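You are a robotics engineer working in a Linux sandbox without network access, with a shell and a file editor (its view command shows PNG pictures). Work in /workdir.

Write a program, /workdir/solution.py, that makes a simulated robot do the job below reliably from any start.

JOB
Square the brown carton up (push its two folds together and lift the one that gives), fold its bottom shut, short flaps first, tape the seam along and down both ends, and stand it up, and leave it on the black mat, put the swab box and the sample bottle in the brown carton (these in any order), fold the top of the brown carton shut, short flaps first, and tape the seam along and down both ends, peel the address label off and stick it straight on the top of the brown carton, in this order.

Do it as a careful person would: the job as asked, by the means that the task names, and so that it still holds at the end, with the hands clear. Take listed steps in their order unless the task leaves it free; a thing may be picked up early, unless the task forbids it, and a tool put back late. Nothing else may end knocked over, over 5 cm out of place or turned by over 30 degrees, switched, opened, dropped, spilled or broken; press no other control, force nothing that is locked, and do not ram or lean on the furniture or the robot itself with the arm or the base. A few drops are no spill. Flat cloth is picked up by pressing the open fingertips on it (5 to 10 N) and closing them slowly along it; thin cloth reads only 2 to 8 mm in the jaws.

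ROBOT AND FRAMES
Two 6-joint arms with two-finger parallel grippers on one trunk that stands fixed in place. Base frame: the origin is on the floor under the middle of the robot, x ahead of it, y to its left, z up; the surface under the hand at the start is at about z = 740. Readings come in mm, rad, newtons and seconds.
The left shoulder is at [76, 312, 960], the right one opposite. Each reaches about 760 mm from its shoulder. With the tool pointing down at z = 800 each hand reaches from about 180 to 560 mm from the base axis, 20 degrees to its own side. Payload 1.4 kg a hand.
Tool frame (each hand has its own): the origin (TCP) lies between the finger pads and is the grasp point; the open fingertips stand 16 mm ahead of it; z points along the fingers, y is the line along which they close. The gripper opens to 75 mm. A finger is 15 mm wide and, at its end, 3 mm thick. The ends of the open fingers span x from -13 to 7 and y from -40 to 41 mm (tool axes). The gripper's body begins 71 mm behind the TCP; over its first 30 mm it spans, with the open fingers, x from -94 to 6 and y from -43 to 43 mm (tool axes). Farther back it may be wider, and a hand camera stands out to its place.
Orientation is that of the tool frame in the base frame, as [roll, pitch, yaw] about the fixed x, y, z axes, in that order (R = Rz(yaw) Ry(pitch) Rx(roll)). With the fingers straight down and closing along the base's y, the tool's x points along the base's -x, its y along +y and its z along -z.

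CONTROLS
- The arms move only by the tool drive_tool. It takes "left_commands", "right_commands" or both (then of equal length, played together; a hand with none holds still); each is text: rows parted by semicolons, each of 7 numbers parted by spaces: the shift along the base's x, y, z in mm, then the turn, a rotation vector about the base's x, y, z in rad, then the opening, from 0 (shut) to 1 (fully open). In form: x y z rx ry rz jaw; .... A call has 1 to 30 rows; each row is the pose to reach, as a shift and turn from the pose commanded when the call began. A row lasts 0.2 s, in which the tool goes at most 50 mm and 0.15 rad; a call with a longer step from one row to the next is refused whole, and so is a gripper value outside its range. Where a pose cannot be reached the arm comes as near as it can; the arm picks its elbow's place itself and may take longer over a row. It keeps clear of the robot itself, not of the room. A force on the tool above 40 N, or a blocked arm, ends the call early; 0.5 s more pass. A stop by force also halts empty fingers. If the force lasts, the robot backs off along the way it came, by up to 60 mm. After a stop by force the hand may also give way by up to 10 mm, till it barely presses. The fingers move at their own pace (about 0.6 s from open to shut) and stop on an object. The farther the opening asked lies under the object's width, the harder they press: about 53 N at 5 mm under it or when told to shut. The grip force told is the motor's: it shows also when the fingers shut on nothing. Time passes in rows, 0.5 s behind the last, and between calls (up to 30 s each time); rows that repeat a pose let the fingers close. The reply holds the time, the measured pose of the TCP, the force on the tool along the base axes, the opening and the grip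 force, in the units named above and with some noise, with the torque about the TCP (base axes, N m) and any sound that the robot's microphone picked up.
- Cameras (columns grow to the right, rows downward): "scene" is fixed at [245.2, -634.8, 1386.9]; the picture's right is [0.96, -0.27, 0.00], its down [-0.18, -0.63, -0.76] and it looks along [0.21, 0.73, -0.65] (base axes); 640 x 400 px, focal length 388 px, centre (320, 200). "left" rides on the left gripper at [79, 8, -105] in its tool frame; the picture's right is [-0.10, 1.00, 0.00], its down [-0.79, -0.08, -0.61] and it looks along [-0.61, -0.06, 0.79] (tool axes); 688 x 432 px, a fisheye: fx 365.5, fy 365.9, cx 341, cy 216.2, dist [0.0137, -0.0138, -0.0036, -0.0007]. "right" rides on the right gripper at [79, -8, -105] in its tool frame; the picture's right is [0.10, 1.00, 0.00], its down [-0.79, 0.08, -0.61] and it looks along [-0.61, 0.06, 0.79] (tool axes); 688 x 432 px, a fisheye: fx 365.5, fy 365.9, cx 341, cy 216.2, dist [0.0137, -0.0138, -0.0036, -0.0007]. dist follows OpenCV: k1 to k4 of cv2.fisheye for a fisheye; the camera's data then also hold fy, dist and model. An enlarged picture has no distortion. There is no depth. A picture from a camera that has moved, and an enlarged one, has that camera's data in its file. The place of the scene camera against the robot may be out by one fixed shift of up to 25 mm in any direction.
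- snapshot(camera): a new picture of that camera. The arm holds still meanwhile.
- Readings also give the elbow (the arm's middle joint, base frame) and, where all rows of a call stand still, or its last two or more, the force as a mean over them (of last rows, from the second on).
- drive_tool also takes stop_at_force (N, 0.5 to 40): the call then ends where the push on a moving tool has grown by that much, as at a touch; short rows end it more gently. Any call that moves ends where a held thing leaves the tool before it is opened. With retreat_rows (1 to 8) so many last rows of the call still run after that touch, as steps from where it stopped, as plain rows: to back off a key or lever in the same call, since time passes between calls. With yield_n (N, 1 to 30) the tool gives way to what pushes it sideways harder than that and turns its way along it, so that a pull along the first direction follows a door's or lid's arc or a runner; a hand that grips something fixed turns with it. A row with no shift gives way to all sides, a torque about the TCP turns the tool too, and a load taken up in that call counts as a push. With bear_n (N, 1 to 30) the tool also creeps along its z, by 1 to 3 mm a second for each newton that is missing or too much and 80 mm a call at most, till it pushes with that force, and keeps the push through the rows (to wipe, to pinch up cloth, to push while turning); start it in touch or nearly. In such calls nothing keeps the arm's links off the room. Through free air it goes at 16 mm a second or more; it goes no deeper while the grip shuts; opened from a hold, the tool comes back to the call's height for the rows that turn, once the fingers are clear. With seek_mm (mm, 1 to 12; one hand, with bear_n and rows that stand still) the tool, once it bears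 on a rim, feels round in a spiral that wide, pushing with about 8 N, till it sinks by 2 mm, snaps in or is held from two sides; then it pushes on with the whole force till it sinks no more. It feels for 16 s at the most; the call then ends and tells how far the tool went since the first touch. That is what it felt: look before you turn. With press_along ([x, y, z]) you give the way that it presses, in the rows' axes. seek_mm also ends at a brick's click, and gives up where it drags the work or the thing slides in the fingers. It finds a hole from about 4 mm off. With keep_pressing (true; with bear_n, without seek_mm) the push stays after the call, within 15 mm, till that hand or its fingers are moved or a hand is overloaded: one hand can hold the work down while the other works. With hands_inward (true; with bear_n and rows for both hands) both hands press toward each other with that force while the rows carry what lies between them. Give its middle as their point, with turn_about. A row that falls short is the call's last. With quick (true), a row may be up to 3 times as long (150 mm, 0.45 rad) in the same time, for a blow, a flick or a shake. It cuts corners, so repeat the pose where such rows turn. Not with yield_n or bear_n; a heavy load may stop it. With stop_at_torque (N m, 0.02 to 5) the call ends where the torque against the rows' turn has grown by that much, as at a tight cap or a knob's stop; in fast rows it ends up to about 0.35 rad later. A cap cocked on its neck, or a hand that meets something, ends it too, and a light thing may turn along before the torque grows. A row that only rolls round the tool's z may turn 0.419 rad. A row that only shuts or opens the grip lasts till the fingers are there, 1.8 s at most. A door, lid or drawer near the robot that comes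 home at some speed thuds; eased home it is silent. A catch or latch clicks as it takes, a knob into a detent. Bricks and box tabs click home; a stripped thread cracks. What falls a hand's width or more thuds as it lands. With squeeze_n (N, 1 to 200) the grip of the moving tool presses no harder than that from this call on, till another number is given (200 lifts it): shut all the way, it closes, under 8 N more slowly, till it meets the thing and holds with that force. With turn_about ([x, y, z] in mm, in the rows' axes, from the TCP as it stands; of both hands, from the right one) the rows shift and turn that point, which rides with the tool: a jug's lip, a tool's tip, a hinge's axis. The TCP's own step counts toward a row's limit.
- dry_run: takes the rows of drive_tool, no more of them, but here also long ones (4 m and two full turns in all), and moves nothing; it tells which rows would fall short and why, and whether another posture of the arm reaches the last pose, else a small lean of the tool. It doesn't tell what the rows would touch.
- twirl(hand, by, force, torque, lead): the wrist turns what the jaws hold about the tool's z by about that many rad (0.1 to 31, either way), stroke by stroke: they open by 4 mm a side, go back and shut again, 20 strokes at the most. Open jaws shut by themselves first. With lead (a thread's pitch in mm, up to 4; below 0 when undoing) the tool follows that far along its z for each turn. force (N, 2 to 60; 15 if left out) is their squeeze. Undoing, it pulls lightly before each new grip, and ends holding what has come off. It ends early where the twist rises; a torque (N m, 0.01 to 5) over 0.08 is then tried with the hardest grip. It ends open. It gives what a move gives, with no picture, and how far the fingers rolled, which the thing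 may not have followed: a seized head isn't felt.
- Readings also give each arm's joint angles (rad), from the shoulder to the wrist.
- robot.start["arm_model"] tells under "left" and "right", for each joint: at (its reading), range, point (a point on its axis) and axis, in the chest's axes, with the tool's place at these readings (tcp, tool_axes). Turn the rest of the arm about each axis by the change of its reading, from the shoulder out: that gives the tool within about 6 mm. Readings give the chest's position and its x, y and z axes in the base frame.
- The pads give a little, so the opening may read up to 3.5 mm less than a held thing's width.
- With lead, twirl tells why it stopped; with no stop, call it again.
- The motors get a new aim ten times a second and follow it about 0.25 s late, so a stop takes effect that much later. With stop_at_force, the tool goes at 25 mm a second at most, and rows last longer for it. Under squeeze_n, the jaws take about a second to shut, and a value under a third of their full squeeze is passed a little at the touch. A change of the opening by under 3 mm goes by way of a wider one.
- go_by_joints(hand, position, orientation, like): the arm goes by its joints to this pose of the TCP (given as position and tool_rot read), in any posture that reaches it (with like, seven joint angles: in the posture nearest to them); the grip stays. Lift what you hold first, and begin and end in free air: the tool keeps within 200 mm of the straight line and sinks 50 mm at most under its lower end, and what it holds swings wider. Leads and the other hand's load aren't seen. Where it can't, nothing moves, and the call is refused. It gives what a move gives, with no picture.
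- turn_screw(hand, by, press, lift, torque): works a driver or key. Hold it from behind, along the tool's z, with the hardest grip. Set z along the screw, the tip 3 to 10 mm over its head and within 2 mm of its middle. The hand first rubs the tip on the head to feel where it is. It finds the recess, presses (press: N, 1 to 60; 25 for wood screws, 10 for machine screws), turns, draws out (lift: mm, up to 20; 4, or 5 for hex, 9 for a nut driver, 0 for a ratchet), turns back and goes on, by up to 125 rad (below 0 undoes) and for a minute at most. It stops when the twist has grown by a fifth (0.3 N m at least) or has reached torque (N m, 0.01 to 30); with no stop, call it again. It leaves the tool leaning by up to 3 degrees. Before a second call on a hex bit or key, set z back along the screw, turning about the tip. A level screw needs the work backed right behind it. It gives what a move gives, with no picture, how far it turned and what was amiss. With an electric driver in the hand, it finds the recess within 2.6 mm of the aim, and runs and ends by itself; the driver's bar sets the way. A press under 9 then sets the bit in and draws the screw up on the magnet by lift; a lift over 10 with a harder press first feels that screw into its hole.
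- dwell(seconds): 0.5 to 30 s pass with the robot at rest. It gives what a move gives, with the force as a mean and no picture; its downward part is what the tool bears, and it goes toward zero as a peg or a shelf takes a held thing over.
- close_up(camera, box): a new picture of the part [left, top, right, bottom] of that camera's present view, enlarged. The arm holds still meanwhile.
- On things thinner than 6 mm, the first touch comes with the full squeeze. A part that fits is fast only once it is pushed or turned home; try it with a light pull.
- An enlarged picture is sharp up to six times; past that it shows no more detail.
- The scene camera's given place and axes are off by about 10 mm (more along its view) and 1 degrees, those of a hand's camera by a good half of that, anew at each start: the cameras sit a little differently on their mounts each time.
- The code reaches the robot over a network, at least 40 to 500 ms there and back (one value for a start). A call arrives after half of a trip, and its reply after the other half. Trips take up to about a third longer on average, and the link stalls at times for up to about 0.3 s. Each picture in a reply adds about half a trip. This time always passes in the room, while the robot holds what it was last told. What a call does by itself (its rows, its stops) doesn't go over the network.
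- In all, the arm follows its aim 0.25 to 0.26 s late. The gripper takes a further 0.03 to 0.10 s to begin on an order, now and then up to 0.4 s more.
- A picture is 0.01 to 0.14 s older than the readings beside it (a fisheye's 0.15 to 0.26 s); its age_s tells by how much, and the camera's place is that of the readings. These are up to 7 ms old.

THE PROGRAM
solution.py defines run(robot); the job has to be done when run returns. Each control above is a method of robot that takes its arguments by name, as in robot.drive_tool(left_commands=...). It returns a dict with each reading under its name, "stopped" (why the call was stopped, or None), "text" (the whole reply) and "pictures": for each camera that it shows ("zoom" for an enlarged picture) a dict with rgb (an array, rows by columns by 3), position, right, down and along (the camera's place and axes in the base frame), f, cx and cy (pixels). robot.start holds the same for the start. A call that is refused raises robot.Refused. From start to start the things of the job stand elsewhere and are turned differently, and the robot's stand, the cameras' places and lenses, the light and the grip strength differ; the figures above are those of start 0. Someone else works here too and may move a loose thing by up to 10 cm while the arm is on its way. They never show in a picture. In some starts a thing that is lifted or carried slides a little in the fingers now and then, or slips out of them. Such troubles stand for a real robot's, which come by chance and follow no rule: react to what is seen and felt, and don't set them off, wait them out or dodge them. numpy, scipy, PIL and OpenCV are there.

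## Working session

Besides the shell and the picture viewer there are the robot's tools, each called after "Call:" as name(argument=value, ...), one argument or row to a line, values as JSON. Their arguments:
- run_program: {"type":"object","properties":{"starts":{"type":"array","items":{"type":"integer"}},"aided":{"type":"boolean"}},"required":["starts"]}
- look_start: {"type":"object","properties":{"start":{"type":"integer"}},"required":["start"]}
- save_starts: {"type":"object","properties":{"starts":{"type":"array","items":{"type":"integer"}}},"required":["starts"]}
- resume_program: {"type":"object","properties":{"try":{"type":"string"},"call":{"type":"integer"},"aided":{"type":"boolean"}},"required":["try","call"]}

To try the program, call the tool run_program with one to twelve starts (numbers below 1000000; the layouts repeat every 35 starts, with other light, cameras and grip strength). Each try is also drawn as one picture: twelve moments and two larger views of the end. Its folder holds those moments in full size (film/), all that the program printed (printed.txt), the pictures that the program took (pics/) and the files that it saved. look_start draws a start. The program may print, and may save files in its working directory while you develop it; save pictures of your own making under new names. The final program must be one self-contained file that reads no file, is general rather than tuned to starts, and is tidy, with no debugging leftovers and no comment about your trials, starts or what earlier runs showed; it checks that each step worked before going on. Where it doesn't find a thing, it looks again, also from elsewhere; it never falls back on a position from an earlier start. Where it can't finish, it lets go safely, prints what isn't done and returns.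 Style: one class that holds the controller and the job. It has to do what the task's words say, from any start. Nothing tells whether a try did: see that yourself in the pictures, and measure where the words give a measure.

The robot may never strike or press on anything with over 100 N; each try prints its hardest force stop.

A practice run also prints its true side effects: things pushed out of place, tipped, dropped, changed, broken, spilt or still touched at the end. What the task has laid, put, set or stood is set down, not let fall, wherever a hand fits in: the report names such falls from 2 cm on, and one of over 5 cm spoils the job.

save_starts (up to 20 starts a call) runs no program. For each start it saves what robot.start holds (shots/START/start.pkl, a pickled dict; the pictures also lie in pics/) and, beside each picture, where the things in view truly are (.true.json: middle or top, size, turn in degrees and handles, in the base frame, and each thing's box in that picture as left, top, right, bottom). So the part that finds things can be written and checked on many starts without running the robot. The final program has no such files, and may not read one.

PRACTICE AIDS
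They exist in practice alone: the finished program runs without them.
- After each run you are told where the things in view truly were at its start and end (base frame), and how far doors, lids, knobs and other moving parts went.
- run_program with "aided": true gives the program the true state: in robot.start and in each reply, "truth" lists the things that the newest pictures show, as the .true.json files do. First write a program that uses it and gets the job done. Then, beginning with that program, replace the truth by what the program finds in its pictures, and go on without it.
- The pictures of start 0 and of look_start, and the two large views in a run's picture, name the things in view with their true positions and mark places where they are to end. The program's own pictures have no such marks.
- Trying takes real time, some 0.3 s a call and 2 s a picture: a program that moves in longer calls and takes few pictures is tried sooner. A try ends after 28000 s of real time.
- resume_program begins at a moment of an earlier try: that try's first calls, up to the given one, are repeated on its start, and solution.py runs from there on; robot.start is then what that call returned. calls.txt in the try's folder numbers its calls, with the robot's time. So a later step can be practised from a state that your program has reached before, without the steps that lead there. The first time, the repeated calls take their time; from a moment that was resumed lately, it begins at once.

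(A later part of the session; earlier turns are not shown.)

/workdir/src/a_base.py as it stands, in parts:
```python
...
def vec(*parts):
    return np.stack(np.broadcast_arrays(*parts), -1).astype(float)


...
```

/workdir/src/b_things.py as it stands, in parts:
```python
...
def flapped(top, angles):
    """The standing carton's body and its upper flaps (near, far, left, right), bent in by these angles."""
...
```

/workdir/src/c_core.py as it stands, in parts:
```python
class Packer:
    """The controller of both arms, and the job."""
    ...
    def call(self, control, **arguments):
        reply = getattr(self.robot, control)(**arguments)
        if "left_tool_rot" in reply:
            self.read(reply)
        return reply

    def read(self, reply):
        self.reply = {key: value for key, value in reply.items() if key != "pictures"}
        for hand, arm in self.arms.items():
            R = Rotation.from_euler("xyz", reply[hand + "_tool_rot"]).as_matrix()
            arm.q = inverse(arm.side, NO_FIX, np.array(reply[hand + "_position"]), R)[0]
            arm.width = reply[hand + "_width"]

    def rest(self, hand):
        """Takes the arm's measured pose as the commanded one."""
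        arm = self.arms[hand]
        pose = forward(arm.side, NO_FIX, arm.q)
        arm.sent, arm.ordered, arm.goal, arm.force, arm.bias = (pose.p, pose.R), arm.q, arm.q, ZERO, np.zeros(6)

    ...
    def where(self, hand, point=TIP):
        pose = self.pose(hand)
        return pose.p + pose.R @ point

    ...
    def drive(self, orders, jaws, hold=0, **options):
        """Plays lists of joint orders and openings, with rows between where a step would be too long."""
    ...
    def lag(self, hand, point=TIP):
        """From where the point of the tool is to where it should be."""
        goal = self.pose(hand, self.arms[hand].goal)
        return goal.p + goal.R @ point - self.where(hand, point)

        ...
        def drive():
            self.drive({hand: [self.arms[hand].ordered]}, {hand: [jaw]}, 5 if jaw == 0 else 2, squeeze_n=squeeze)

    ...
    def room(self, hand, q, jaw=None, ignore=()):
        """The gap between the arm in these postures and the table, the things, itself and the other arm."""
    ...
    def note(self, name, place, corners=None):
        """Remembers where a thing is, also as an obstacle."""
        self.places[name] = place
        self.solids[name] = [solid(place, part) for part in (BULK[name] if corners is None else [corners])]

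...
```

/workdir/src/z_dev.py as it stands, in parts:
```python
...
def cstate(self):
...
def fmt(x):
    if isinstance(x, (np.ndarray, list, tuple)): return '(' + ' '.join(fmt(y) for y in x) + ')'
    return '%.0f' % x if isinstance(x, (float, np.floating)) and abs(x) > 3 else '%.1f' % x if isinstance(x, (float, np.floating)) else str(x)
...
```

Call:
resume_program(
  try="093_start17",
  call=80,
  aided=true,
)

```text
start 17: the program ran to its end; ended at 194 s after 19 calls; force stops 0; side effects: none; picture: runs/094_start17/film.png
truly, at the start (base frame, mm): brown carton middle [426.0, 51.0, 744.0], turned -79.0 degrees; black mat top [435.0, 0.0, 742.0], turned -90.0 degrees; swab box middle [319.0, 285.0, 760.0], turned -91.0 degrees; brown carton inside top [383.0, 42.0, 815.0], turned -79.0 degrees; sample bottle middle [435.0, 338.0, 777.0], turned 79.0 degrees; address label middle [569.0, 278.0, 815.0], turned -110.0 degrees; brown carton back bottom flap middle [368.0, -103.0, 753.0], turned to 0.0 degrees (shut 90.0, open 0.0); brown carton front bottom flap middle [342.0, 35.0, 744.0], turned to 0.0 degrees (shut 90.0, open 0.0); brown carton left bottom flap middle [340.0, 65.0, 750.0], turned to 0.0 degrees (shut 90.0, open 0.0); brown carton right bottom flap middle [378.0, -132.0, 746.0], turned to -0.0 degrees (shut 90.0, open 0.0); brown carton back wall middle [453.0, -86.0, 753.0], turned to 178.0 degrees (shut 90.0, open 0.0); brown carton left wall middle [421.0, 81.0, 750.0], turned to 2.0 degrees (shut 90.0, open 0.0); brown carton right wall middle [459.0, -116.0, 746.0], turned to 2.0 degrees (shut 90.0, open 0.0); brown carton left top flap middle [502.0, 96.0, 750.0], turned to 0.0 degrees (shut 90.0, open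 0.0); brown carton back top flap middle [538.0, -70.0, 753.0], turned to 0.0 degrees (shut 90.0, open 0.0); brown carton front top flap middle [511.0, 67.0, 744.0], turned to 0.0 degrees (shut 90.0, open 0.0)
truly, at the end (base frame, mm): brown carton middle [377.0, -81.0, 863.0], turned -82.0 degrees; black mat top [435.0, 0.0, 742.0], turned -90.0 degrees; swab box middle [319.0, 285.0, 760.0], turned -91.0 degrees; brown carton inside top [448.0, -72.0, 908.0], turned -82.0 degrees; sample bottle middle [435.0, 338.0, 777.0], turned 79.0 degrees; address label middle [569.0, 278.0, 815.0], turned -110.0 degrees; red tape gun middle [338.0, -256.0, 769.0], turned -42.0 degrees; brown carton right bottom flap middle [462.0, -171.0, 946.0], turned to 0.0 degrees (shut 90.0, open 0.0); brown carton front bottom flap middle [377.0, -81.0, 950.0], turned to 0.1 degrees (shut 90.0, open 0.0); brown carton right wall middle [462.0, -171.0, 863.0], turned to 90.8 degrees (shut 90.0, open 0.0); green tea towel middle [408.0, -476.0, 757.0]; brown carton right top flap middle [462.0, -171.0, 781.0], turned to 0.0 degrees (shut 90.0, open 0.0); brown carton front top flap middle [377.0, -81.0, 777.0], turned to 0.4 degrees (shut 90.0, open 0.0); brown carton left bottom flap middle [435.0, 30.0, 946.0], turned to 0.0 degrees (shut 90.0, open 0.0); brown carton left wall middle [435.0, 30.0, 863.0], turned to 90.8 degrees (shut 90.0, open 0.0); brown carton back bottom flap middle [519.0, -60.0, 950.0], turned to 0.0 degrees (shut 90.0, open 0.0)
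truly, parts that move: brown carton back bottom flap turns from 90 (shut) to 0 (open) degrees: 0 at the start, 0 to 0 on the way, 0 at the end; brown carton front bottom flap turns from 90 (shut) to 0 (open) degrees: 0 at the start, 0 to 0.1 on the way, 0.1 at the end; brown carton left bottom flap turns from 90 (shut) to 0 (open) degrees: 0 at the start, 0 to 0 on the way, 0 at the end; brown carton right bottom flap turns from 90 (shut) to 0 (open) degrees: -0 at the start, -0 to -0 on the way, 0 at the end; brown carton back wall turns from 90 (shut) to 0 (open) degrees: 178 at the start, 45 to 178 on the way, 89.2 at the end; brown carton left wall turns from 90 (shut) to 0 (open) degrees: 2 at the start, 2 to 135 on the way, 90.8 at the end; brown carton right wall turns from 90 (shut) to 0 (open) degrees: 2 at the start, 2 to 135 on the way, 90.8 at the end; brown carton left top flap turns from 90 (shut) to 0 (open) degrees: 0 at the start, 0 to 5.2 on the way, 1.3 at the end
```

```bash
cd /workdir; W=200 N=100 ./logs | head -24; PREP="globals()['PATHS']=True; Packer.close=lambda s,t:(s.see_flaps(t),s.fold_together(t))" ./res 093_start21 6 6
```

```text
== 094_start17
81 travel left lag (-0.2 -1.1 -0.1) F (1.0 -0.5 2.0) C=[400  19 744] y-98 t0 
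      (0.7 -29 120 68 -42 -44) ((252 239 1008) (243 159 1064)) (34 37 44 51 51 51 51 51 51)
83 travel right lag (-0.7 -0.1 -0.2) F (0.5 -1.2 0.0) C=[400  19 744] y-98 t0 LW=90
      (0.0 5 117 50 55 70) ((325 -150 891) (355 -123 1001)) (45 46 50 50 46 50 50 50 50)
84 lying_tube (401 22 -7) 90 C=[400  19 744] y-98 t0 LW=90
84 plan (465 -66 8) (25 10) 29
85 travel left lag (0.7 -0.7 -1.5) F (-0.1 0.7 2.1) C=[400  19 744] y-98 t0 LW=90
      (-1.0 15 127 20 -42 -11) ((331 166 974) (378 173 855)) (51 51 51 51 51 51 45 36 39)
      (-4 19 128 13 -41 -16) ((382 163 844) (385 153 834)) (39 37 35 32 30 28 25 23 21)
86 travel right lag (-0.3 0.3 -0.9) F (0.4 -1.2 0.7) C=[400  19 744] y-98 t0 LW=90
      (-5 8 129 18 48 72) ((381 -140 966) (405 -161 938)) (51 51 51 51 51 51 51 51 51)
      (16 7 145 -6 24 48) ((379 -124 883) (352 -100 839)) (51 51 51 49 41 34 29 24 20)
88 carry 5 l(383 135 790) F(-1 8 0) r(354 -69 794) F(0 -8 0) C=[400  26 744] y-100 t0 LW=90
89 carry 8 l(427 34 915) F(-3 7 0) r(461 -170 914) F(-2 -7 -1) C=[389 -76 878] y-83 t95 LW=90
90 carry 9 l(426 33 901) F(-2 6 1) r(462 -171 900) F(0 -6 2) C=[392 -76 863] y-82 LW=90
91 carry None l(425 60 943) F(-1 0 -1) r(466 -199 944) F(1 0 -2) C=[392 -76 863] y-82 LW=90
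92 travel left lag (-0.9 1.3 2.5) F (4 -0.9 0.7) C=[392 -76 863] y-82 LW=90
      (-10 11 109 37 -51 -47) ((405 72 966) (385 83 988)) (-4 0.6 5 9 15 22 29 37 44)
94 travel right lag (0.2 -0.2 0.6) F (0.3 0.3 0.4) C=[392 -76 863] y-82 LW=90
      (-19 38 91 80 65 25) ((433 -214 947) (414 -233 962)) (-4 1.4 7 13 19 26 34 43 51)
95 standing_tube (464 -67 9) 93 C=[391 -76 863] y-82 LW=90
DONE 4 stand the carton on end call 95 time 186.4
98 travel left lag (-2.1 -1.2 1.3) F (-2.2 0.8 -1.3) C=[391 -76 863] y-82 
093_start21 call 138
2248 solution.py
```

Call:
resume_program(
  try="093_start21",
  call=138,
  aided=true,
)

```text
start 21: the program ran to its end; ended at 322 s after 27 calls; force stops 0; side effects: none; picture: runs/095_start21/film.png
truly, at the start (base frame, mm): brown carton middle [430.0, 120.0, 744.0], turned -90.0 degrees; black mat top [435.0, 50.0, 742.0], turned -90.0 degrees; swab box middle [476.0, 294.0, 761.0], turned -137.0 degrees; brown carton inside top [385.0, 120.0, 815.0], turned -90.0 degrees; sample bottle middle [299.0, 335.0, 777.0], turned 43.0 degrees; address label middle [590.0, 325.0, 815.0], turned -90.0 degrees; brown carton back bottom flap middle [344.0, -20.0, 753.0], turned to 0.0 degrees (shut 90.0, open 0.0); brown carton back wall middle [430.0, -20.0, 753.0], turned to 178.0 degrees (shut 90.0, open 0.0); brown carton front bottom flap middle [344.0, 120.0, 744.0], turned to 0.0 degrees (shut 90.0, open 0.0); brown carton left bottom flap middle [348.0, 150.0, 750.0], turned to 0.0 degrees (shut 90.0, open 0.0); brown carton back top flap middle [516.0, -20.0, 753.0], turned to 0.0 degrees (shut 90.0, open 0.0); brown carton left wall middle [430.0, 150.0, 750.0], turned to 2.0 degrees (shut 90.0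, open 0.0); red tape gun middle [464.0, -246.0, 769.0], turned 10.0 degrees; brown carton front top flap middle [516.0, 120.0, 744.0], turned to 0.0 degrees (shut 90.0, open 0.0); brown carton left top flap middle [512.0, 150.0, 750.0], turned to 0.0 degrees (shut 90.0, open 0.0); label feeder middle [616.0, 325.0, 777.0], turned -90.0 degrees
truly, at the end (base frame, mm): brown carton middle [405.0, -44.0, 863.0], turned -83.0 degrees; black mat top [435.0, 50.0, 742.0], turned -90.0 degrees; swab box middle [439.0, 352.0, 760.0], turned 176.0 degrees; brown carton inside top [476.0, -35.0, 908.0], turned -83.0 degrees; sample bottle middle [299.0, 335.0, 777.0], turned 43.0 degrees; address label middle [590.0, 325.0, 815.0], turned -90.0 degrees; green tea towel middle [408.0, -426.0, 757.0]; brown carton right wall middle [489.0, -138.0, 863.0], turned to 88.0 degrees (shut 90.0, open 0.0); brown carton right bottom flap middle [486.0, -103.0, 911.0], turned to 89.4 degrees (shut 90.0, open 0.0); brown carton front bottom flap middle [433.0, -40.0, 936.0], turned to 52.6 degrees (shut 90.0, open 0.0); brown carton left wall middle [463.0, 64.0, 863.0], turned to 88.0 degrees (shut 90.0, open 0.0); brown carton right top flap middle [489.0, -138.0, 781.0], turned to 0.2 degrees (shut 90.0, open 0.0); brown carton left bottom flap middle [467.0, 28.0, 911.0], turned to 89.3 degrees (shut 90.0, open 0.0); brown carton front top flap middle [404.0, -44.0, 777.0], turned to -0.6 degrees (shut 90.0, open 0.0); red cloth middle [377.0, -612.0, 757.0]; red tape gun middle [559.0, -275.0, 769.0], turned 83.0 degrees
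truly, parts that move: brown carton back bottom flap turns from 90 (shut) to 0 (open) degrees: 0 at the start, -0.4 to 90.3 on the way, 52.7 at the end; brown carton back wall turns from 90 (shut) to 0 (open) degrees: 178 at the start, 45 to 178 on the way, 92 at the end; brown carton front bottom flap turns from 90 (shut) to 0 (open) degrees: 0 at the start, 0 to 90.3 on the way, 52.6 at the end; brown carton left bottom flap turns from 90 (shut) to 0 (open) degrees: 0 at the start, 0 to 149.1 on the way, 89.3 at the end; brown carton back top flap turns from 90 (shut) to 0 (open) degrees: 0 at the start, 0 to 1.7 on the way, 1.3 at the end; brown carton left wall turns from 90 (shut) to 0 (open) degrees: 2 at the start, 2 to 135 on the way, 88 at the end; brown carton front top flap turns from 90 (shut) to 0 (open) degrees: 0 at the start, -1 to 1.2 on the way, -0.6 at the end; brown carton left top flap turns from 90 (shut) to 0 (open) degrees: 0 at the start, 0 to 0 on the way, -0 at the end
```

```bash
cd /workdir; W=200 N=100 ./logs | head -28
```

```text
== 095_start21
139 travel left lag (0.4 -0.4 0.4) F (-2.6 -0.2 -0.6) C=[388 -60 863] y-79 LW=89 
      (-27 33 48 84 -18 -74) ((406 11 1019) (394 6 1049)) (9 11 15 19 25 31 38 45 49)
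      (2.0 37 70 77 -65 -101) ((437 47 1043) (488 122 1052)) (49 49 48 49 49 49 49 49 49)
141 travel right lag (0.4 -0.8 1.6) F (0.0 -0.9 -0.5) C=[388 -60 863] y-79 LW=89 
      (31 15 57 81 4 -46) ((414 -133 1043) (388 -139 1090)) (11 22 34 47 50 50 50 50 50)
142 see (459 -50 9) 1 (606 710 632 616 541 564) (0.8 0.9) C=[388 -60 863] y-79 LW=89 
142 plan right (0.0 31 40 0.7) 16
142 plan left (0.0 47 35 -0.9) 13
143 travel right lag (-5 -4 -14) F (1.2 0.4 4) C=[396 -58 873] y-79 t94 LW=89 
      (17 51 31 56 38 10) ((473 -71 1048) (555 -34 1014)) (49 49 49 49 49 49 43 34 33)
145 travel left lag (0.2 1.1 0.7) F (3.0 -3 0.9) C=[388 -59 863] y-79 LW=89 
      (-40 8 93 24 -31 -59) ((405 -2.1 1051) (322 -97 1081)) (49 49 49 49 49 49 49 49 49)
      (-51 2.9 108 11 15 -40) ((344 -90 1037) (363 -65 1014)) (49 49 49 49 49 49 49 43 36)
149 fold 0 (-1.7 -1.3) (2.0 2.0) l(383 -61 969) F(-3 1 -1) r(534 -37 968) F(7 1 1) C=[380 -57 863] y-81 BB=7 FB=6 LW=88 
150 fold 12 (5 7) (2.2 2.2) l(389 -62 968) F(-6 1 0) r(527 -39 968) F(9 2 1) C=[382 -56 863] y-82 BB=12 FB=11 LW=89 
151 fold 19 (10 14) (3 3) l(394 -60 966) F(-6 0 2) r(521 -41 966) F(11 2 2) C=[383 -56 863] y-82 BB=18 FB=14 LW=88 
152 fold 24 (18 22) (5 4) l(401 -59 965) F(-8 0 2) r(514 -42 963) F(9 2 2) C=[384 -55 863] y-83 BB=24 FB=20 LW=88 
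153 fold 32 (27 29) (6 4) l(408 -58 961) F(-7 0 2) r(509 -44 960) F(8 1 2) C=[384 -55 863] y-83 BB=29 FB=28 LW=88 
154 fold 41 (38 33) (6 5) l(416 -56 955) F(-6 -3 4) r(506 -44 958) F(7 0 5) C=[385 -54 863] y-83 BB=31 FB=38 LW=88 
155 fold 47 (45 39) (7 6) l(420 -55 951) F(-8 0 4) r(502 -44 955) F(7 0 6) C=[385 -54 863] y-83 BB=36 FB=44 LW=88 
156 fold 53 (50 50) (7 7) l(423 -55 948) F(-6 -2 7) r(495 -45 948) F(7 1 6) C=[384 -54 863] y-83 BB=48 FB=50 LW=88 
157 fold 64 (65 71) (8 7) l(430 -54 938) F(-4 1 4) r(480 -48 935) F(1 -1 6) C=[386 -53 863] y-83 BB=72 FB=65 LW=88 
158 fold 79 (82 87) (7 6) l(436 -51 924) F(-2 -1 6) r(473 -50 922) F(2 0 3) C=[386 -53 863] y-83 BB=88 FB=85 LW=88 
159 fold 90 (88 89) (7 5) l(440 -55 920) F(0 0 8) r(476 -46 919) F(2 0 6) C=[386 -53 863] y-83 LW=88 
161 off l(439 -54 1001) F(0 0 -2) r(476 -45 1000) F(-3 0 -2) C=[387 -53 863] y-83 BB=52 FB=52 LW=88 
DONE 6 fold and tape the long bottom flaps call 161 time 314.4
164 travel left lag (0.7 0.8 0.1) F (0.3 0.1 1.8) C=[387 -53 863] y-83 BB=52 FB=52 LW=88 
```

```bash
cd /workdir; cat > /tmp/prep.py <<'E'
def test(self, top):
    self.read(self.robot.start); self.rest('left'); self.rest('right'); a=self.arms['right']
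    self.places['carton']=vec(459,-50,9); self.note('carton',self.places['carton'],flapped(916,(0,0,90,90)))
    q0=a.q.copy(); q1=vec(17,51,31,56,38,10)
    def rep(t): print(self.n,t,fmt(a.q),'tip',fmt(self.where('right')),'lag',fmt(self.lag('right')),fmt(self.room('right',a.q)),fmt(np.array(self.reply['right_ft_force'])),cstate(self), self.reply['time'])
    for s in np.linspace(0,1,7)[1:]:
        a.goal=q0+s*(q1-q0); self.drive({'right':[a.goal]},{'right':[0]}); rep('slow')
    for s in (.7,.3,0):
        a.goal=q0+s*(q1-q0); self.drive({'right':[a.goal]},{'right':[1]}); rep('back')
    a.goal=q1; r=self.drive({'right':np.linspace(q0,q1,4)[1:]},{'right':[0]*3}); rep('fast'); print(self.reply['text'])
    for k in range(2): self.call('dwell',seconds=0.5); rep('dwell')
Packer.close=test
E
PREP="exec(open('/tmp/prep.py').read(),globals())" ./res 093_start21 6 6; sed -n 140,146p runs/095_start21/calls.txt
```

```text
093_start21 call 138
2248 solution.py
140 274.9 s snapshot
141 277.7 s drive_tool
142 277.8 s snapshot
143 282.5 s drive_tool
144 287.4 s drive_tool
145 288.2 s drive_tool
146 289.6 s drive_tool
```

Call:
resume_program(
  try="095_start21",
  call=142,
  aided=true,
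)

```text
start 21: the program ran to its end; ended at 306 s after 18 calls; force stops 1, the hardest at 40 N; side effects: none; picture: runs/096_start21/film.png
truly, at the start (base frame, mm): brown carton middle [430.0, 120.0, 744.0], turned -90.0 degrees; black mat top [435.0, 50.0, 742.0], turned -90.0 degrees; swab box middle [476.0, 294.0, 761.0], turned -137.0 degrees; brown carton inside top [385.0, 120.0, 815.0], turned -90.0 degrees; sample bottle middle [299.0, 335.0, 777.0], turned 43.0 degrees; address label middle [590.0, 325.0, 815.0], turned -90.0 degrees; brown carton back bottom flap middle [344.0, -20.0, 753.0], turned to 0.0 degrees (shut 90.0, open 0.0); brown carton back wall middle [430.0, -20.0, 753.0], turned to 178.0 degrees (shut 90.0, open 0.0); brown carton front bottom flap middle [344.0, 120.0, 744.0], turned to 0.0 degrees (shut 90.0, open 0.0); brown carton left bottom flap middle [348.0, 150.0, 750.0], turned to 0.0 degrees (shut 90.0, open 0.0); brown carton back top flap middle [516.0, -20.0, 753.0], turned to 0.0 degrees (shut 90.0, open 0.0); brown carton left wall middle [430.0, 150.0, 750.0], turned to 2.0 degrees (shut 90.0, open 0.0); red tape gun middle [464.0, -246.0, 769.0], turned 10.0 degrees; brown carton front top flap middle [516.0, 120.0, 744.0], turned to 0.0 degrees (shut 90.0, open 0.0); brown carton left top flap middle [512.0, 150.0, 750.0], turned to 0.0 degrees (shut 90.0, open 0.0); label feeder middle [616.0, 325.0, 777.0], turned -90.0 degrees
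truly, at the end (base frame, mm): brown carton middle [430.0, -69.0, 863.0], turned -70.0 degrees; black mat top [435.0, 50.0, 742.0], turned -90.0 degrees; swab box middle [439.0, 352.0, 760.0], turned 176.0 degrees; sample bottle middle [299.0, 335.0, 777.0], turned 43.0 degrees; address label middle [590.0, 325.0, 815.0], turned -90.0 degrees; brown carton front bottom flap middle [431.0, -68.0, 950.0], turned to 1.1 degrees (shut 90.0, open 0.0); green tea towel middle [408.0, -426.0, 757.0]; brown carton right bottom flap middle [522.0, -108.0, 911.0], turned to 89.3 degrees (shut 90.0, open 0.0); brown carton right wall middle [533.0, -141.0, 863.0], turned to 88.4 degrees (shut 90.0, open 0.0); brown carton left wall middle [463.0, 50.0, 863.0], turned to 88.4 degrees (shut 90.0, open 0.0); brown carton front top flap middle [431.0, -68.0, 777.0], turned to 1.1 degrees (shut 90.0, open 0.0); brown carton left bottom flap middle [475.0, 16.0, 911.0], turned to 89.1 degrees (shut 90.0, open 0.0); red tape gun middle [559.0, -275.0, 769.0], turned 83.0 degrees; red cloth middle [377.0, -612.0, 757.0]; brown carton right top flap middle [533.0, -141.0, 781.0], turned to 0.2 degrees (shut 90.0, open 0.0); brown carton left top flap middle [463.0, 50.0, 781.0], turned to -0.0 degrees (shut 90.0, open 0.0)
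truly, parts that move: brown carton back bottom flap turns from 90 (shut) to 0 (open) degrees: 0 at the start, -1.3 to 1.4 on the way, -1.3 at the end; brown carton back wall turns from 90 (shut) to 0 (open) degrees: 178 at the start, 90.9 to 178 on the way, 91.6 at the end; brown carton front bottom flap turns from 90 (shut) to 0 (open) degrees: 0 at the start, 0 to 1.1 on the way, 1.1 at the end; brown carton left bottom flap turns from 90 (shut) to 0 (open) degrees: 0 at the start, 0 to 89.3 on the way, 89.1 at the end; brown carton back top flap turns from 90 (shut) to 0 (open) degrees: 0 at the start, -0.1 to 0.4 on the way, -0 at the end; brown carton left wall turns from 90 (shut) to 0 (open) degrees: 2 at the start, 2 to 89.1 on the way, 88.4 at the end; brown carton front top flap turns from 90 (shut) to 0 (open) degrees: 0 at the start, 0 to 1.1 on the way, 1.1 at the end; brown carton left top flap turns from 90 (shut) to 0 (open) degrees: 0 at the start, 0 to 0 on the way, -0 at the end
```

```bash
cd /workdir; W=200 N=100 ./logs | head -40
```

```text
== 096_start21
139 slow (29 21 54 77 9 -36) tip (415 -115 1075) lag (1.0 1.5 -0.7) 50 (0.6 0.7 1.5) C=[388 -60 863] y-79 LW=89 279.5
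140 slow (26 27 49 73 15 -27) tip (445 -93 1063) lag (0.4 2.1 -2.1) 50 (-4 -1.6 -4) C=[388 -60 863] y-79 LW=89 280.5
141 slow (24 33 44 69 21 -18) tip (474 -74 1050) lag (0.7 2.3 -2.0) 50 (-7 -2.1 -4) C=[388 -60 863] y-79 LW=89 281.6
142 slow (22 40 39 66 26 -9) tip (503 -57 1036) lag (0.5 2.0 0.1) 49 (7 2.1 3) C=[388 -60 863] y-79 LW=89 282.9
143 slow (19 46 33 61 32 0.3) tip (535 -45 1029) lag (-3 1.5 -4) 41 (-7 -2.3 -4) C=[388 -60 863] y-79 LW=89 283.9
144 slow (17 52 28 57 38 10) tip (562 -38 1021) lag (-4 0.9 -7) 42 (-5 -1.0 -0.7) C=[388 -60 863] y-79 LW=89 284.9
145 back (21 42 36 67 28 -7) tip (506 -55 1028) lag (3 1.8 6) 30 (9 2.5 2.5) C=[385 -61 863] y-79 LW=88 286.3
146 back (27 26 48 75 14 -29) tip (440 -96 1068) lag (-1.3 1.0 -4) 50 (5 0.7 3.0) C=[385 -61 863] y-79 LW=88 287.7
147 back (31 15 56 82 4 -46) tip (388 -139 1093) lag (0.0 0.9 -4) 50 (4 2.2 4) C=[385 -61 863] y-79 LW=88 288.9
148 fast (17 52 29 56 39 10) tip (562 -34 1025) lag (-4 -3.0 -11) 46 (-7 -1.3 -2.6) C=[398 -58 878] y-79 t96 LW=88 291.8
time: 291.8
left_position: [497.7, 146.3, 1054.3]
left_tool_rot: [2.682, -1.073, -1.052]
left_ft_force: [-2.0, -0.2, 0.3]
left_ft_torque: [-0.01, 0.01, -0.01]
left_width: 74.4
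left_gripper_force: 0.1
left_joint angles: [-0.035, 0.646, 0.0, 1.206, 1.349, 0.443, 1.742]
left_elbow: [242.2, 307.5, 1170.4]
right_position: [568.5, -29.9, 1052.6]
right_tool_rot: [2.344, 0.654, -3.016]
right_ft_force: [-6.8, -1.3, -2.6]
right_ft_torque: [0.08, -0.01, 0.02]
right_width: 0.0
right_gripper_force: 42.3
right_joint angles: [0.293, 0.901, 0.0, 0.501, 0.969, 0.883, 0.173]
right_elbow: [277.7, -232.0, 1124.7]
right joints allow a turn about the tool's z of: [1.92, -2.269]
chest position: [0.1, -0.1, 960.3]
chest axes: [[1.0, 0.0, -0.0001], [0.0, 1.0, 0.0], [0.0001, 0.0, 1.0]]
149 dwell (17 52 29 57 38 10) tip (558 -37 1017) lag (0.2 0.2 -3) 37 (-7 -2.5 -2.4) C=[411 -78 863] y-70 LW=88 292.9
   [150] stopped (right hand): the force on the tool passed its limit at 40 N (the readings are from after the stop); the commanded pose is now the measured one (2.0 37 69 78 -65 -100) (17 52 29 57 38
150 dwell (17 53 29 59 38 10) tip (553 -38 1005) lag (4 1.3 9) 25 (8 1.4 0.6) C=[411 -78 863] y-70 LW=88 294.2
DONE 6 fold and tape the long bottom flaps call 150 time 294.2
END calls 156 cpu 0 time 305.7 troubles 0 MB 111
```

```bash
cd /workdir; cat > /tmp/prep.py <<'E'
def test(self):
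    a=self.arms['right']
    def go(q,n=1,hold=0):
        a.goal=np.array(q,float); self.drive({'right':np.linspace(a.ordered,a.goal,n+1)[1:]},{'right':[0]*n},hold)
    def series(t,k=6):
        L=[self.lag('right')]; Q=[a.goal-a.q]; T=[self.reply['time']]; F=[self.reply['right_ft_force']]
        for _ in range(k):
            self.call('dwell',seconds=0.5); L.append(self.lag('right')); Q.append(a.goal-a.q); F.append(self.reply['right_ft_force'])
        print(self.n,t,'z',fmt(np.array(L)[:,2]),'ptp q',fmt(np.ptp(Q,axis=0)),'first',fmt(Q[0]),'F',fmt(np.abs(F).max(0)))
    for q in [(17,51,31,56,38,10),(17,48,37,53,38,10),(17,45,43,50,38,10),(17,41,52,45,38,10),(17,51,31,56,0,10),(17,51,31,20,38,10),(17,30,31,56,38,10),(17,55,26,54,38,10),(17,51,31,80,38,10),(17,51,31,56,60,10)]:
        for n in (1,20):
            try:
                go((31,10,57,81,4,-46),1,2); go(q,n); series(fmt(q)+' n%d'%n)
            except RuntimeError as e: print(q,n,e)
Packer.steps=lambda s:[('t',lambda:None),('t',lambda:test(s))]
Packer.recover=lambda s:None
globals()['surveyed']=lambda s:None
E
PREP="exec(open('/tmp/prep.py').read(),globals())" ./res -
```

```text
2248 solution.py
```

Call:
run_program(
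  starts=[21],
  aided=true,
)

```text
start 21: the program ran to its end; ended at 271 s after 160 calls; force stops 1, the hardest at 40 N; side effects: none; picture: runs/097_start21/film.png
truly, at the start (base frame, mm): brown carton middle [430.0, 120.0, 744.0], turned -90.0 degrees; black mat top [435.0, 50.0, 742.0], turned -90.0 degrees; swab box middle [476.0, 294.0, 761.0], turned -137.0 degrees; brown carton inside top [385.0, 120.0, 815.0], turned -90.0 degrees; sample bottle middle [299.0, 335.0, 777.0], turned 43.0 degrees; address label middle [590.0, 325.0, 815.0], turned -90.0 degrees; brown carton back bottom flap middle [344.0, -20.0, 753.0], turned to 0.0 degrees (shut 90.0, open 0.0); brown carton back wall middle [430.0, -20.0, 753.0], turned to 178.0 degrees (shut 90.0, open 0.0); brown carton front bottom flap middle [344.0, 120.0, 744.0], turned to 0.0 degrees (shut 90.0, open 0.0); brown carton left bottom flap middle [348.0, 150.0, 750.0], turned to 0.0 degrees (shut 90.0, open 0.0); brown carton back top flap middle [516.0, -20.0, 753.0], turned to 0.0 degrees (shut 90.0, open 0.0); brown carton left wall middle [430.0, 150.0, 750.0], turned to 2.0 degrees (shut 90.0, open 0.0); red tape gun middle [464.0, -246.0, 769.0], turned 10.0 degrees; brown carton front top flap middle [516.0, 120.0, 744.0], turned to 0.0 degrees (shut 90.0, open 0.0); brown carton left top flap middle [512.0, 150.0, 750.0], turned to 0.0 degrees (shut 90.0, open 0.0); label feeder middle [616.0, 325.0, 777.0], turned -90.0 degrees
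truly, at the end (base frame, mm): brown carton middle [430.0, 120.0, 744.0], turned -90.0 degrees; black mat top [435.0, 50.0, 742.0], turned -90.0 degrees; swab box middle [476.0, 294.0, 761.0], turned -137.0 degrees; brown carton inside top [385.0, 120.0, 815.0], turned -90.0 degrees; sample bottle middle [299.0, 335.0, 777.0], turned 43.0 degrees; address label middle [590.0, 325.0, 815.0], turned -90.0 degrees; brown carton back top flap middle [516.0, -20.0, 753.0], turned to 0.0 degrees (shut 90.0, open 0.0); brown carton back wall middle [430.0, -20.0, 753.0], turned to 178.0 degrees (shut 90.0, open 0.0); brown carton front top flap middle [516.0, 120.0, 744.0], turned to 0.0 degrees (shut 90.0, open 0.0); brown carton back bottom flap middle [344.0, -20.0, 753.0], turned to 0.0 degrees (shut 90.0, open 0.0); brown carton left top flap middle [512.0, 150.0, 750.0], turned to 0.0 degrees (shut 90.0, open 0.0); brown carton left wall middle [430.0, 150.0, 750.0], turned to 2.0 degrees (shut 90.0, open 0.0); red tape gun middle [464.0, -246.0, 769.0], turned 10.0 degrees; brown carton left bottom flap middle [348.0, 150.0, 750.0], turned to 0.0 degrees (shut 90.0, open 0.0); brown carton front bottom flap middle [344.0, 120.0, 744.0], turned to 0.0 degrees (shut 90.0, open 0.0); carton leaflet middle [829.0, 50.0, 873.0], turned -90.0 degrees
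truly, parts that move: brown carton back bottom flap turns from 90 (shut) to 0 (open) degrees: 0 at the start, 0 to 0 on the way, 0 at the end; brown carton back wall turns from 90 (shut) to 0 (open) degrees: 178 at the start, 178 to 178 on the way, 178 at the end; brown carton front bottom flap turns from 90 (shut) to 0 (open) degrees: 0 at the start, 0 to 0 on the way, 0 at the end; brown carton left bottom flap turns from 90 (shut) to 0 (open) degrees: 0 at the start, 0 to 0 on the way, 0 at the end; brown carton back top flap turns from 90 (shut) to 0 (open) degrees: 0 at the start, 0 to 0 on the way, 0 at the end; brown carton left wall turns from 90 (shut) to 0 (open) degrees: 2 at the start, 2 to 2 on the way, 2 at the end; brown carton front top flap turns from 90 (shut) to 0 (open) degrees: 0 at the start, 0 to 0 on the way, 0 at the end; brown carton left top flap turns from 90 (shut) to 0 (open) degrees: 0 at the start, 0 to 0 on the way, 0 at the end
```

```bash
cd /workdir; W=200 N=100 ./logs | head -40
```

```text
== 097_start21
DONE 0 t call 0 time 0.0
8 (17 51 31 56 38 10) n1 z (-3 -0.6 -2.3 -2.3 -2.4 -2.4 -2.4) ptp q (0.0 0.9 1.9 1.5 0.1 0.1) first (0.1 0.6 -0.9 1.5 -0.2 0.3) F (7 1.8 2.8)
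16 (17 51 31 56 38 10) n20 z (-4 -2.4 -2.5 -2.5 -2.5 -2.5 -2.5) ptp q (0.0 0.5 0.7 0.7 0.0 0.0) first (0.0 0.4 -0.0 0.6 -0.1 0.6) F (7 1.9 4)
24 (17 48 37 53 38 10) n1 z (0.7 -0.5 -0.5 -0.6 -0.6 -0.7 -0.7) ptp q (0.0 0.2 0.3 0.2 0.1 0.1) first (-0.1 -0.0 -0.0 0.1 0.4 0.0) F (8 2.5 3)
32 (17 48 37 53 38 10) n20 z (-0.7 -0.8 -0.9 -0.9 -1.0 -1.0 -1.0) ptp q (0.0 0.1 0.3 0.2 0.0 0.0) first (-0.1 0.0 0.1 0.0 0.3 0.1) F (6 1.4 2.8)
40 (17 45 43 50 38 10) n1 z (5 2.4 2.3 2.3 2.3 2.2 2.2) ptp q (0.1 0.1 0.7 0.2 0.1 0.1) first (0.0 -0.2 -0.7 0.4 0.2 0.2) F (2.1 1.2 2.7)
48 (17 45 43 50 38 10) n20 z (-0.4 1.0 1.0 1.0 0.9 0.9 0.9) ptp q (0.1 0.0 0.3 0.1 0.1 0.0) first (0.1 0.3 -0.5 0.3 0.1 0.3) F (6 2.5 2.8)
56 (17 41 52 45 38 10) n1 z (-0.2 0.2 0.2 0.3 0.3 0.3 0.4) ptp q (0.0 0.1 0.3 0.1 0.1 0.0) first (-0.0 0.5 -0.7 0.2 0.4 0.1) F (2.5 0.7 1.7)
64 (17 41 52 45 38 10) n20 z (-0.2 -0.2 -0.2 -0.1 -0.1 0.0 0.0) ptp q (0.0 0.1 0.1 0.1 0.0 0.0) first (-0.1 0.1 -0.2 0.3 0.2 -0.1) F (0.9 1.1 1.2)
72 (17 51 31 56 0 10) n1 z (-5 0.2 -1.7 -1.7 -1.8 -1.8 -1.8) ptp q (0.1 1.0 1.2 1.1 0.2 0.1) first (-0.1 0.9 -1.1 1.1 -0.1 0.1) F (6 3.0 3.0)
80 (17 51 31 56 0 10) n20 z (-0.6 -1.1 -1.1 -1.1 -1.1 -1.1 -1.1) ptp q (0.0 0.4 0.9 0.4 0.1 0.0) first (-0.1 0.5 -1.0 0.7 -0.0 0.0) F (8 1.9 4)
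88 (17 51 31 20 38 10) n1 z (-7 -2.4 -4 -4 -5 -5 -5) ptp q (0.1 0.3 0.5 0.9 0.1 0.1) first (0.0 -0.0 0.8 0.4 0.0 0.1) F (8 2.5 3)
96 (17 51 31 20 38 10) n20 z (5 4 4 3 3 2.9 2.7) ptp q (0.0 0.3 0.4 0.3 0.2 0.1) first (-0.1 -0.3 0.1 -0.5 0.3 0.2) F (7 1.8 1.9)
104 (17 30 31 56 38 10) n1 z (3 2.5 2.5 2.4 2.3 2.2 2.1) ptp q (0.1 0.2 0.4 0.2 0.2 0.1) first (0.2 1.3 -2.8 1.2 -0.1 0.2) F (3 1.7 4)
112 (17 30 31 56 38 10) n20 z (0.4 2.0 2.0 2.0 2.0 2.0 1.9) ptp q (0.1 0.2 0.6 0.3 0.1 0.0) first (-0.0 0.6 -1.1 0.6 0.1 0.0) F (5 1.5 4)
   [116] stopped (right hand): the force on the tool passed its limit at 40 N (the readings are from after the stop); the commanded pose is now the measured one (11 8 85 86 0.3 11) (17 54 27 53 38 10)
120 (17 55 26 54 38 10) n1 z (-7 -1.1 34 26 26 26 27) ptp q (0.1 0.9 5 1.7 0.2 0.2) first (-0.1 1.1 -0.8 1.0 0.1 0.4) F (7 2.1 6)
128 (17 55 26 54 38 10) n20 z (23 30 29 29 29 29 29) ptp q (0.0 0.5 0.1 0.9 0.1 0.1) first (-0.1 0.7 -5 0.3 0.6 0.5) F (8 2.5 2.3)
136 (17 51 31 80 38 10) n1 z (32 32 32 32 32 32 32) ptp q (0.0 0.1 0.3 0.2 0.0 0.0) first (-0.1 -0.1 -7 5 0.6 0.4) F (6 2.0 4)
144 (17 51 31 80 38 10) n20 z (30 29 29 29 29 29 29) ptp q (0.0 0.4 0.8 0.1 0.1 0.0) first (-0.2 0.1 -7 5 0.4 0.4) F (8 1.5 3.0)
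152 (17 51 31 56 60 10) n1 z (28 32 30 30 30 30 30) ptp q (0.1 0.5 0.5 1.0 0.0 0.1) first (-0.2 -2.1 0.3 -6 0.9 5) F (7 2.1 2.6)
160 (17 51 31 56 60 10) n20 z (29 32 35 35 35 35 35) ptp q (0.0 0.4 0.8 0.8 0.0 0.0) first (-0.3 -2.9 1.5 -6 1.0 4) F (26 5 13)
DONE 1 t call 160 time 271.0
END calls 160 cpu 0 time 271.0 troubles 0 MB 103
```

```bash
cd /workdir; ls; wc -l src/*.py; cat build; cat res; cat logs
```

```text
backup
build
cl
dev
last
logs
pics
res
runs
shots
solution.py
src
start0
view
   377 src/a_base.py
    88 src/b_things.py
   482 src/c_core.py
   103 src/d0_survey.py
   163 src/d1_square.py
   173 src/d2_pick.py
   126 src/d3_carry.py
   146 src/d4_fold.py
   124 src/d5_tape.py
   109 src/d6_load.py
   115 src/d7_label.py
   105 src/d9_work.py
     3 src/e_run.py
    34 src/hook.py
   100 src/z_dev.py
  2248 total
#!/bin/bash
# build [hook.py] : dev build with the hook file appended; "final" builds the clean program
cd /workdir
if [ "$1" = final ]; then python3 dev/strip.py; else cat src/[a-e]*_*.py src/z_dev.py ${1:-src/hook.py} > solution.py; fi
python3 -c "import ast;ast.parse(open('solution.py').read())" && wc -l solution.py
#!/bin/bash
# res RUN FIRST [LAST]: dev build that resumes from the checkpoint before step FIRST of that run ("-" = from the start)
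cd /workdir
if [ "$1" = - ]; then P=None; F=0; else D=$(ls -d runs/$1* | head -1); P="'/workdir/$D/step$(($2-1)).pkl'"; F=$2; python3 -c "
import pickle; print('${D##*/}','call',pickle.load(open($P,'rb'))['n'])"; fi
sed -e "1s|.*|RESUME, FIRST, LAST = $P, $F, ${3:-99}|" -e "s|PREP|${PREP:-pass}|" src/hook.py > /tmp/hook.py; ./build /tmp/hook.py
#!/bin/bash
# logs of the newest run's starts
N0=$(ls -d /workdir/runs/* | sort -V | tail -1 | sed 's/.*\///; s/_.*//'); N0=${R:-$N0}
for d in $(ls -d /workdir/runs/${N0}_* | sort -V); do echo "== ${d##*/}"; cat $d/log.txt | grep -E "${G:-.}" | sed -E 's/[BFLR]B[=~](89|90) ?//g; s/ t90//; s/LW~[0-9]+ ?//' | cut -c1-${W:-220} | tail -${N:-60}; done
```

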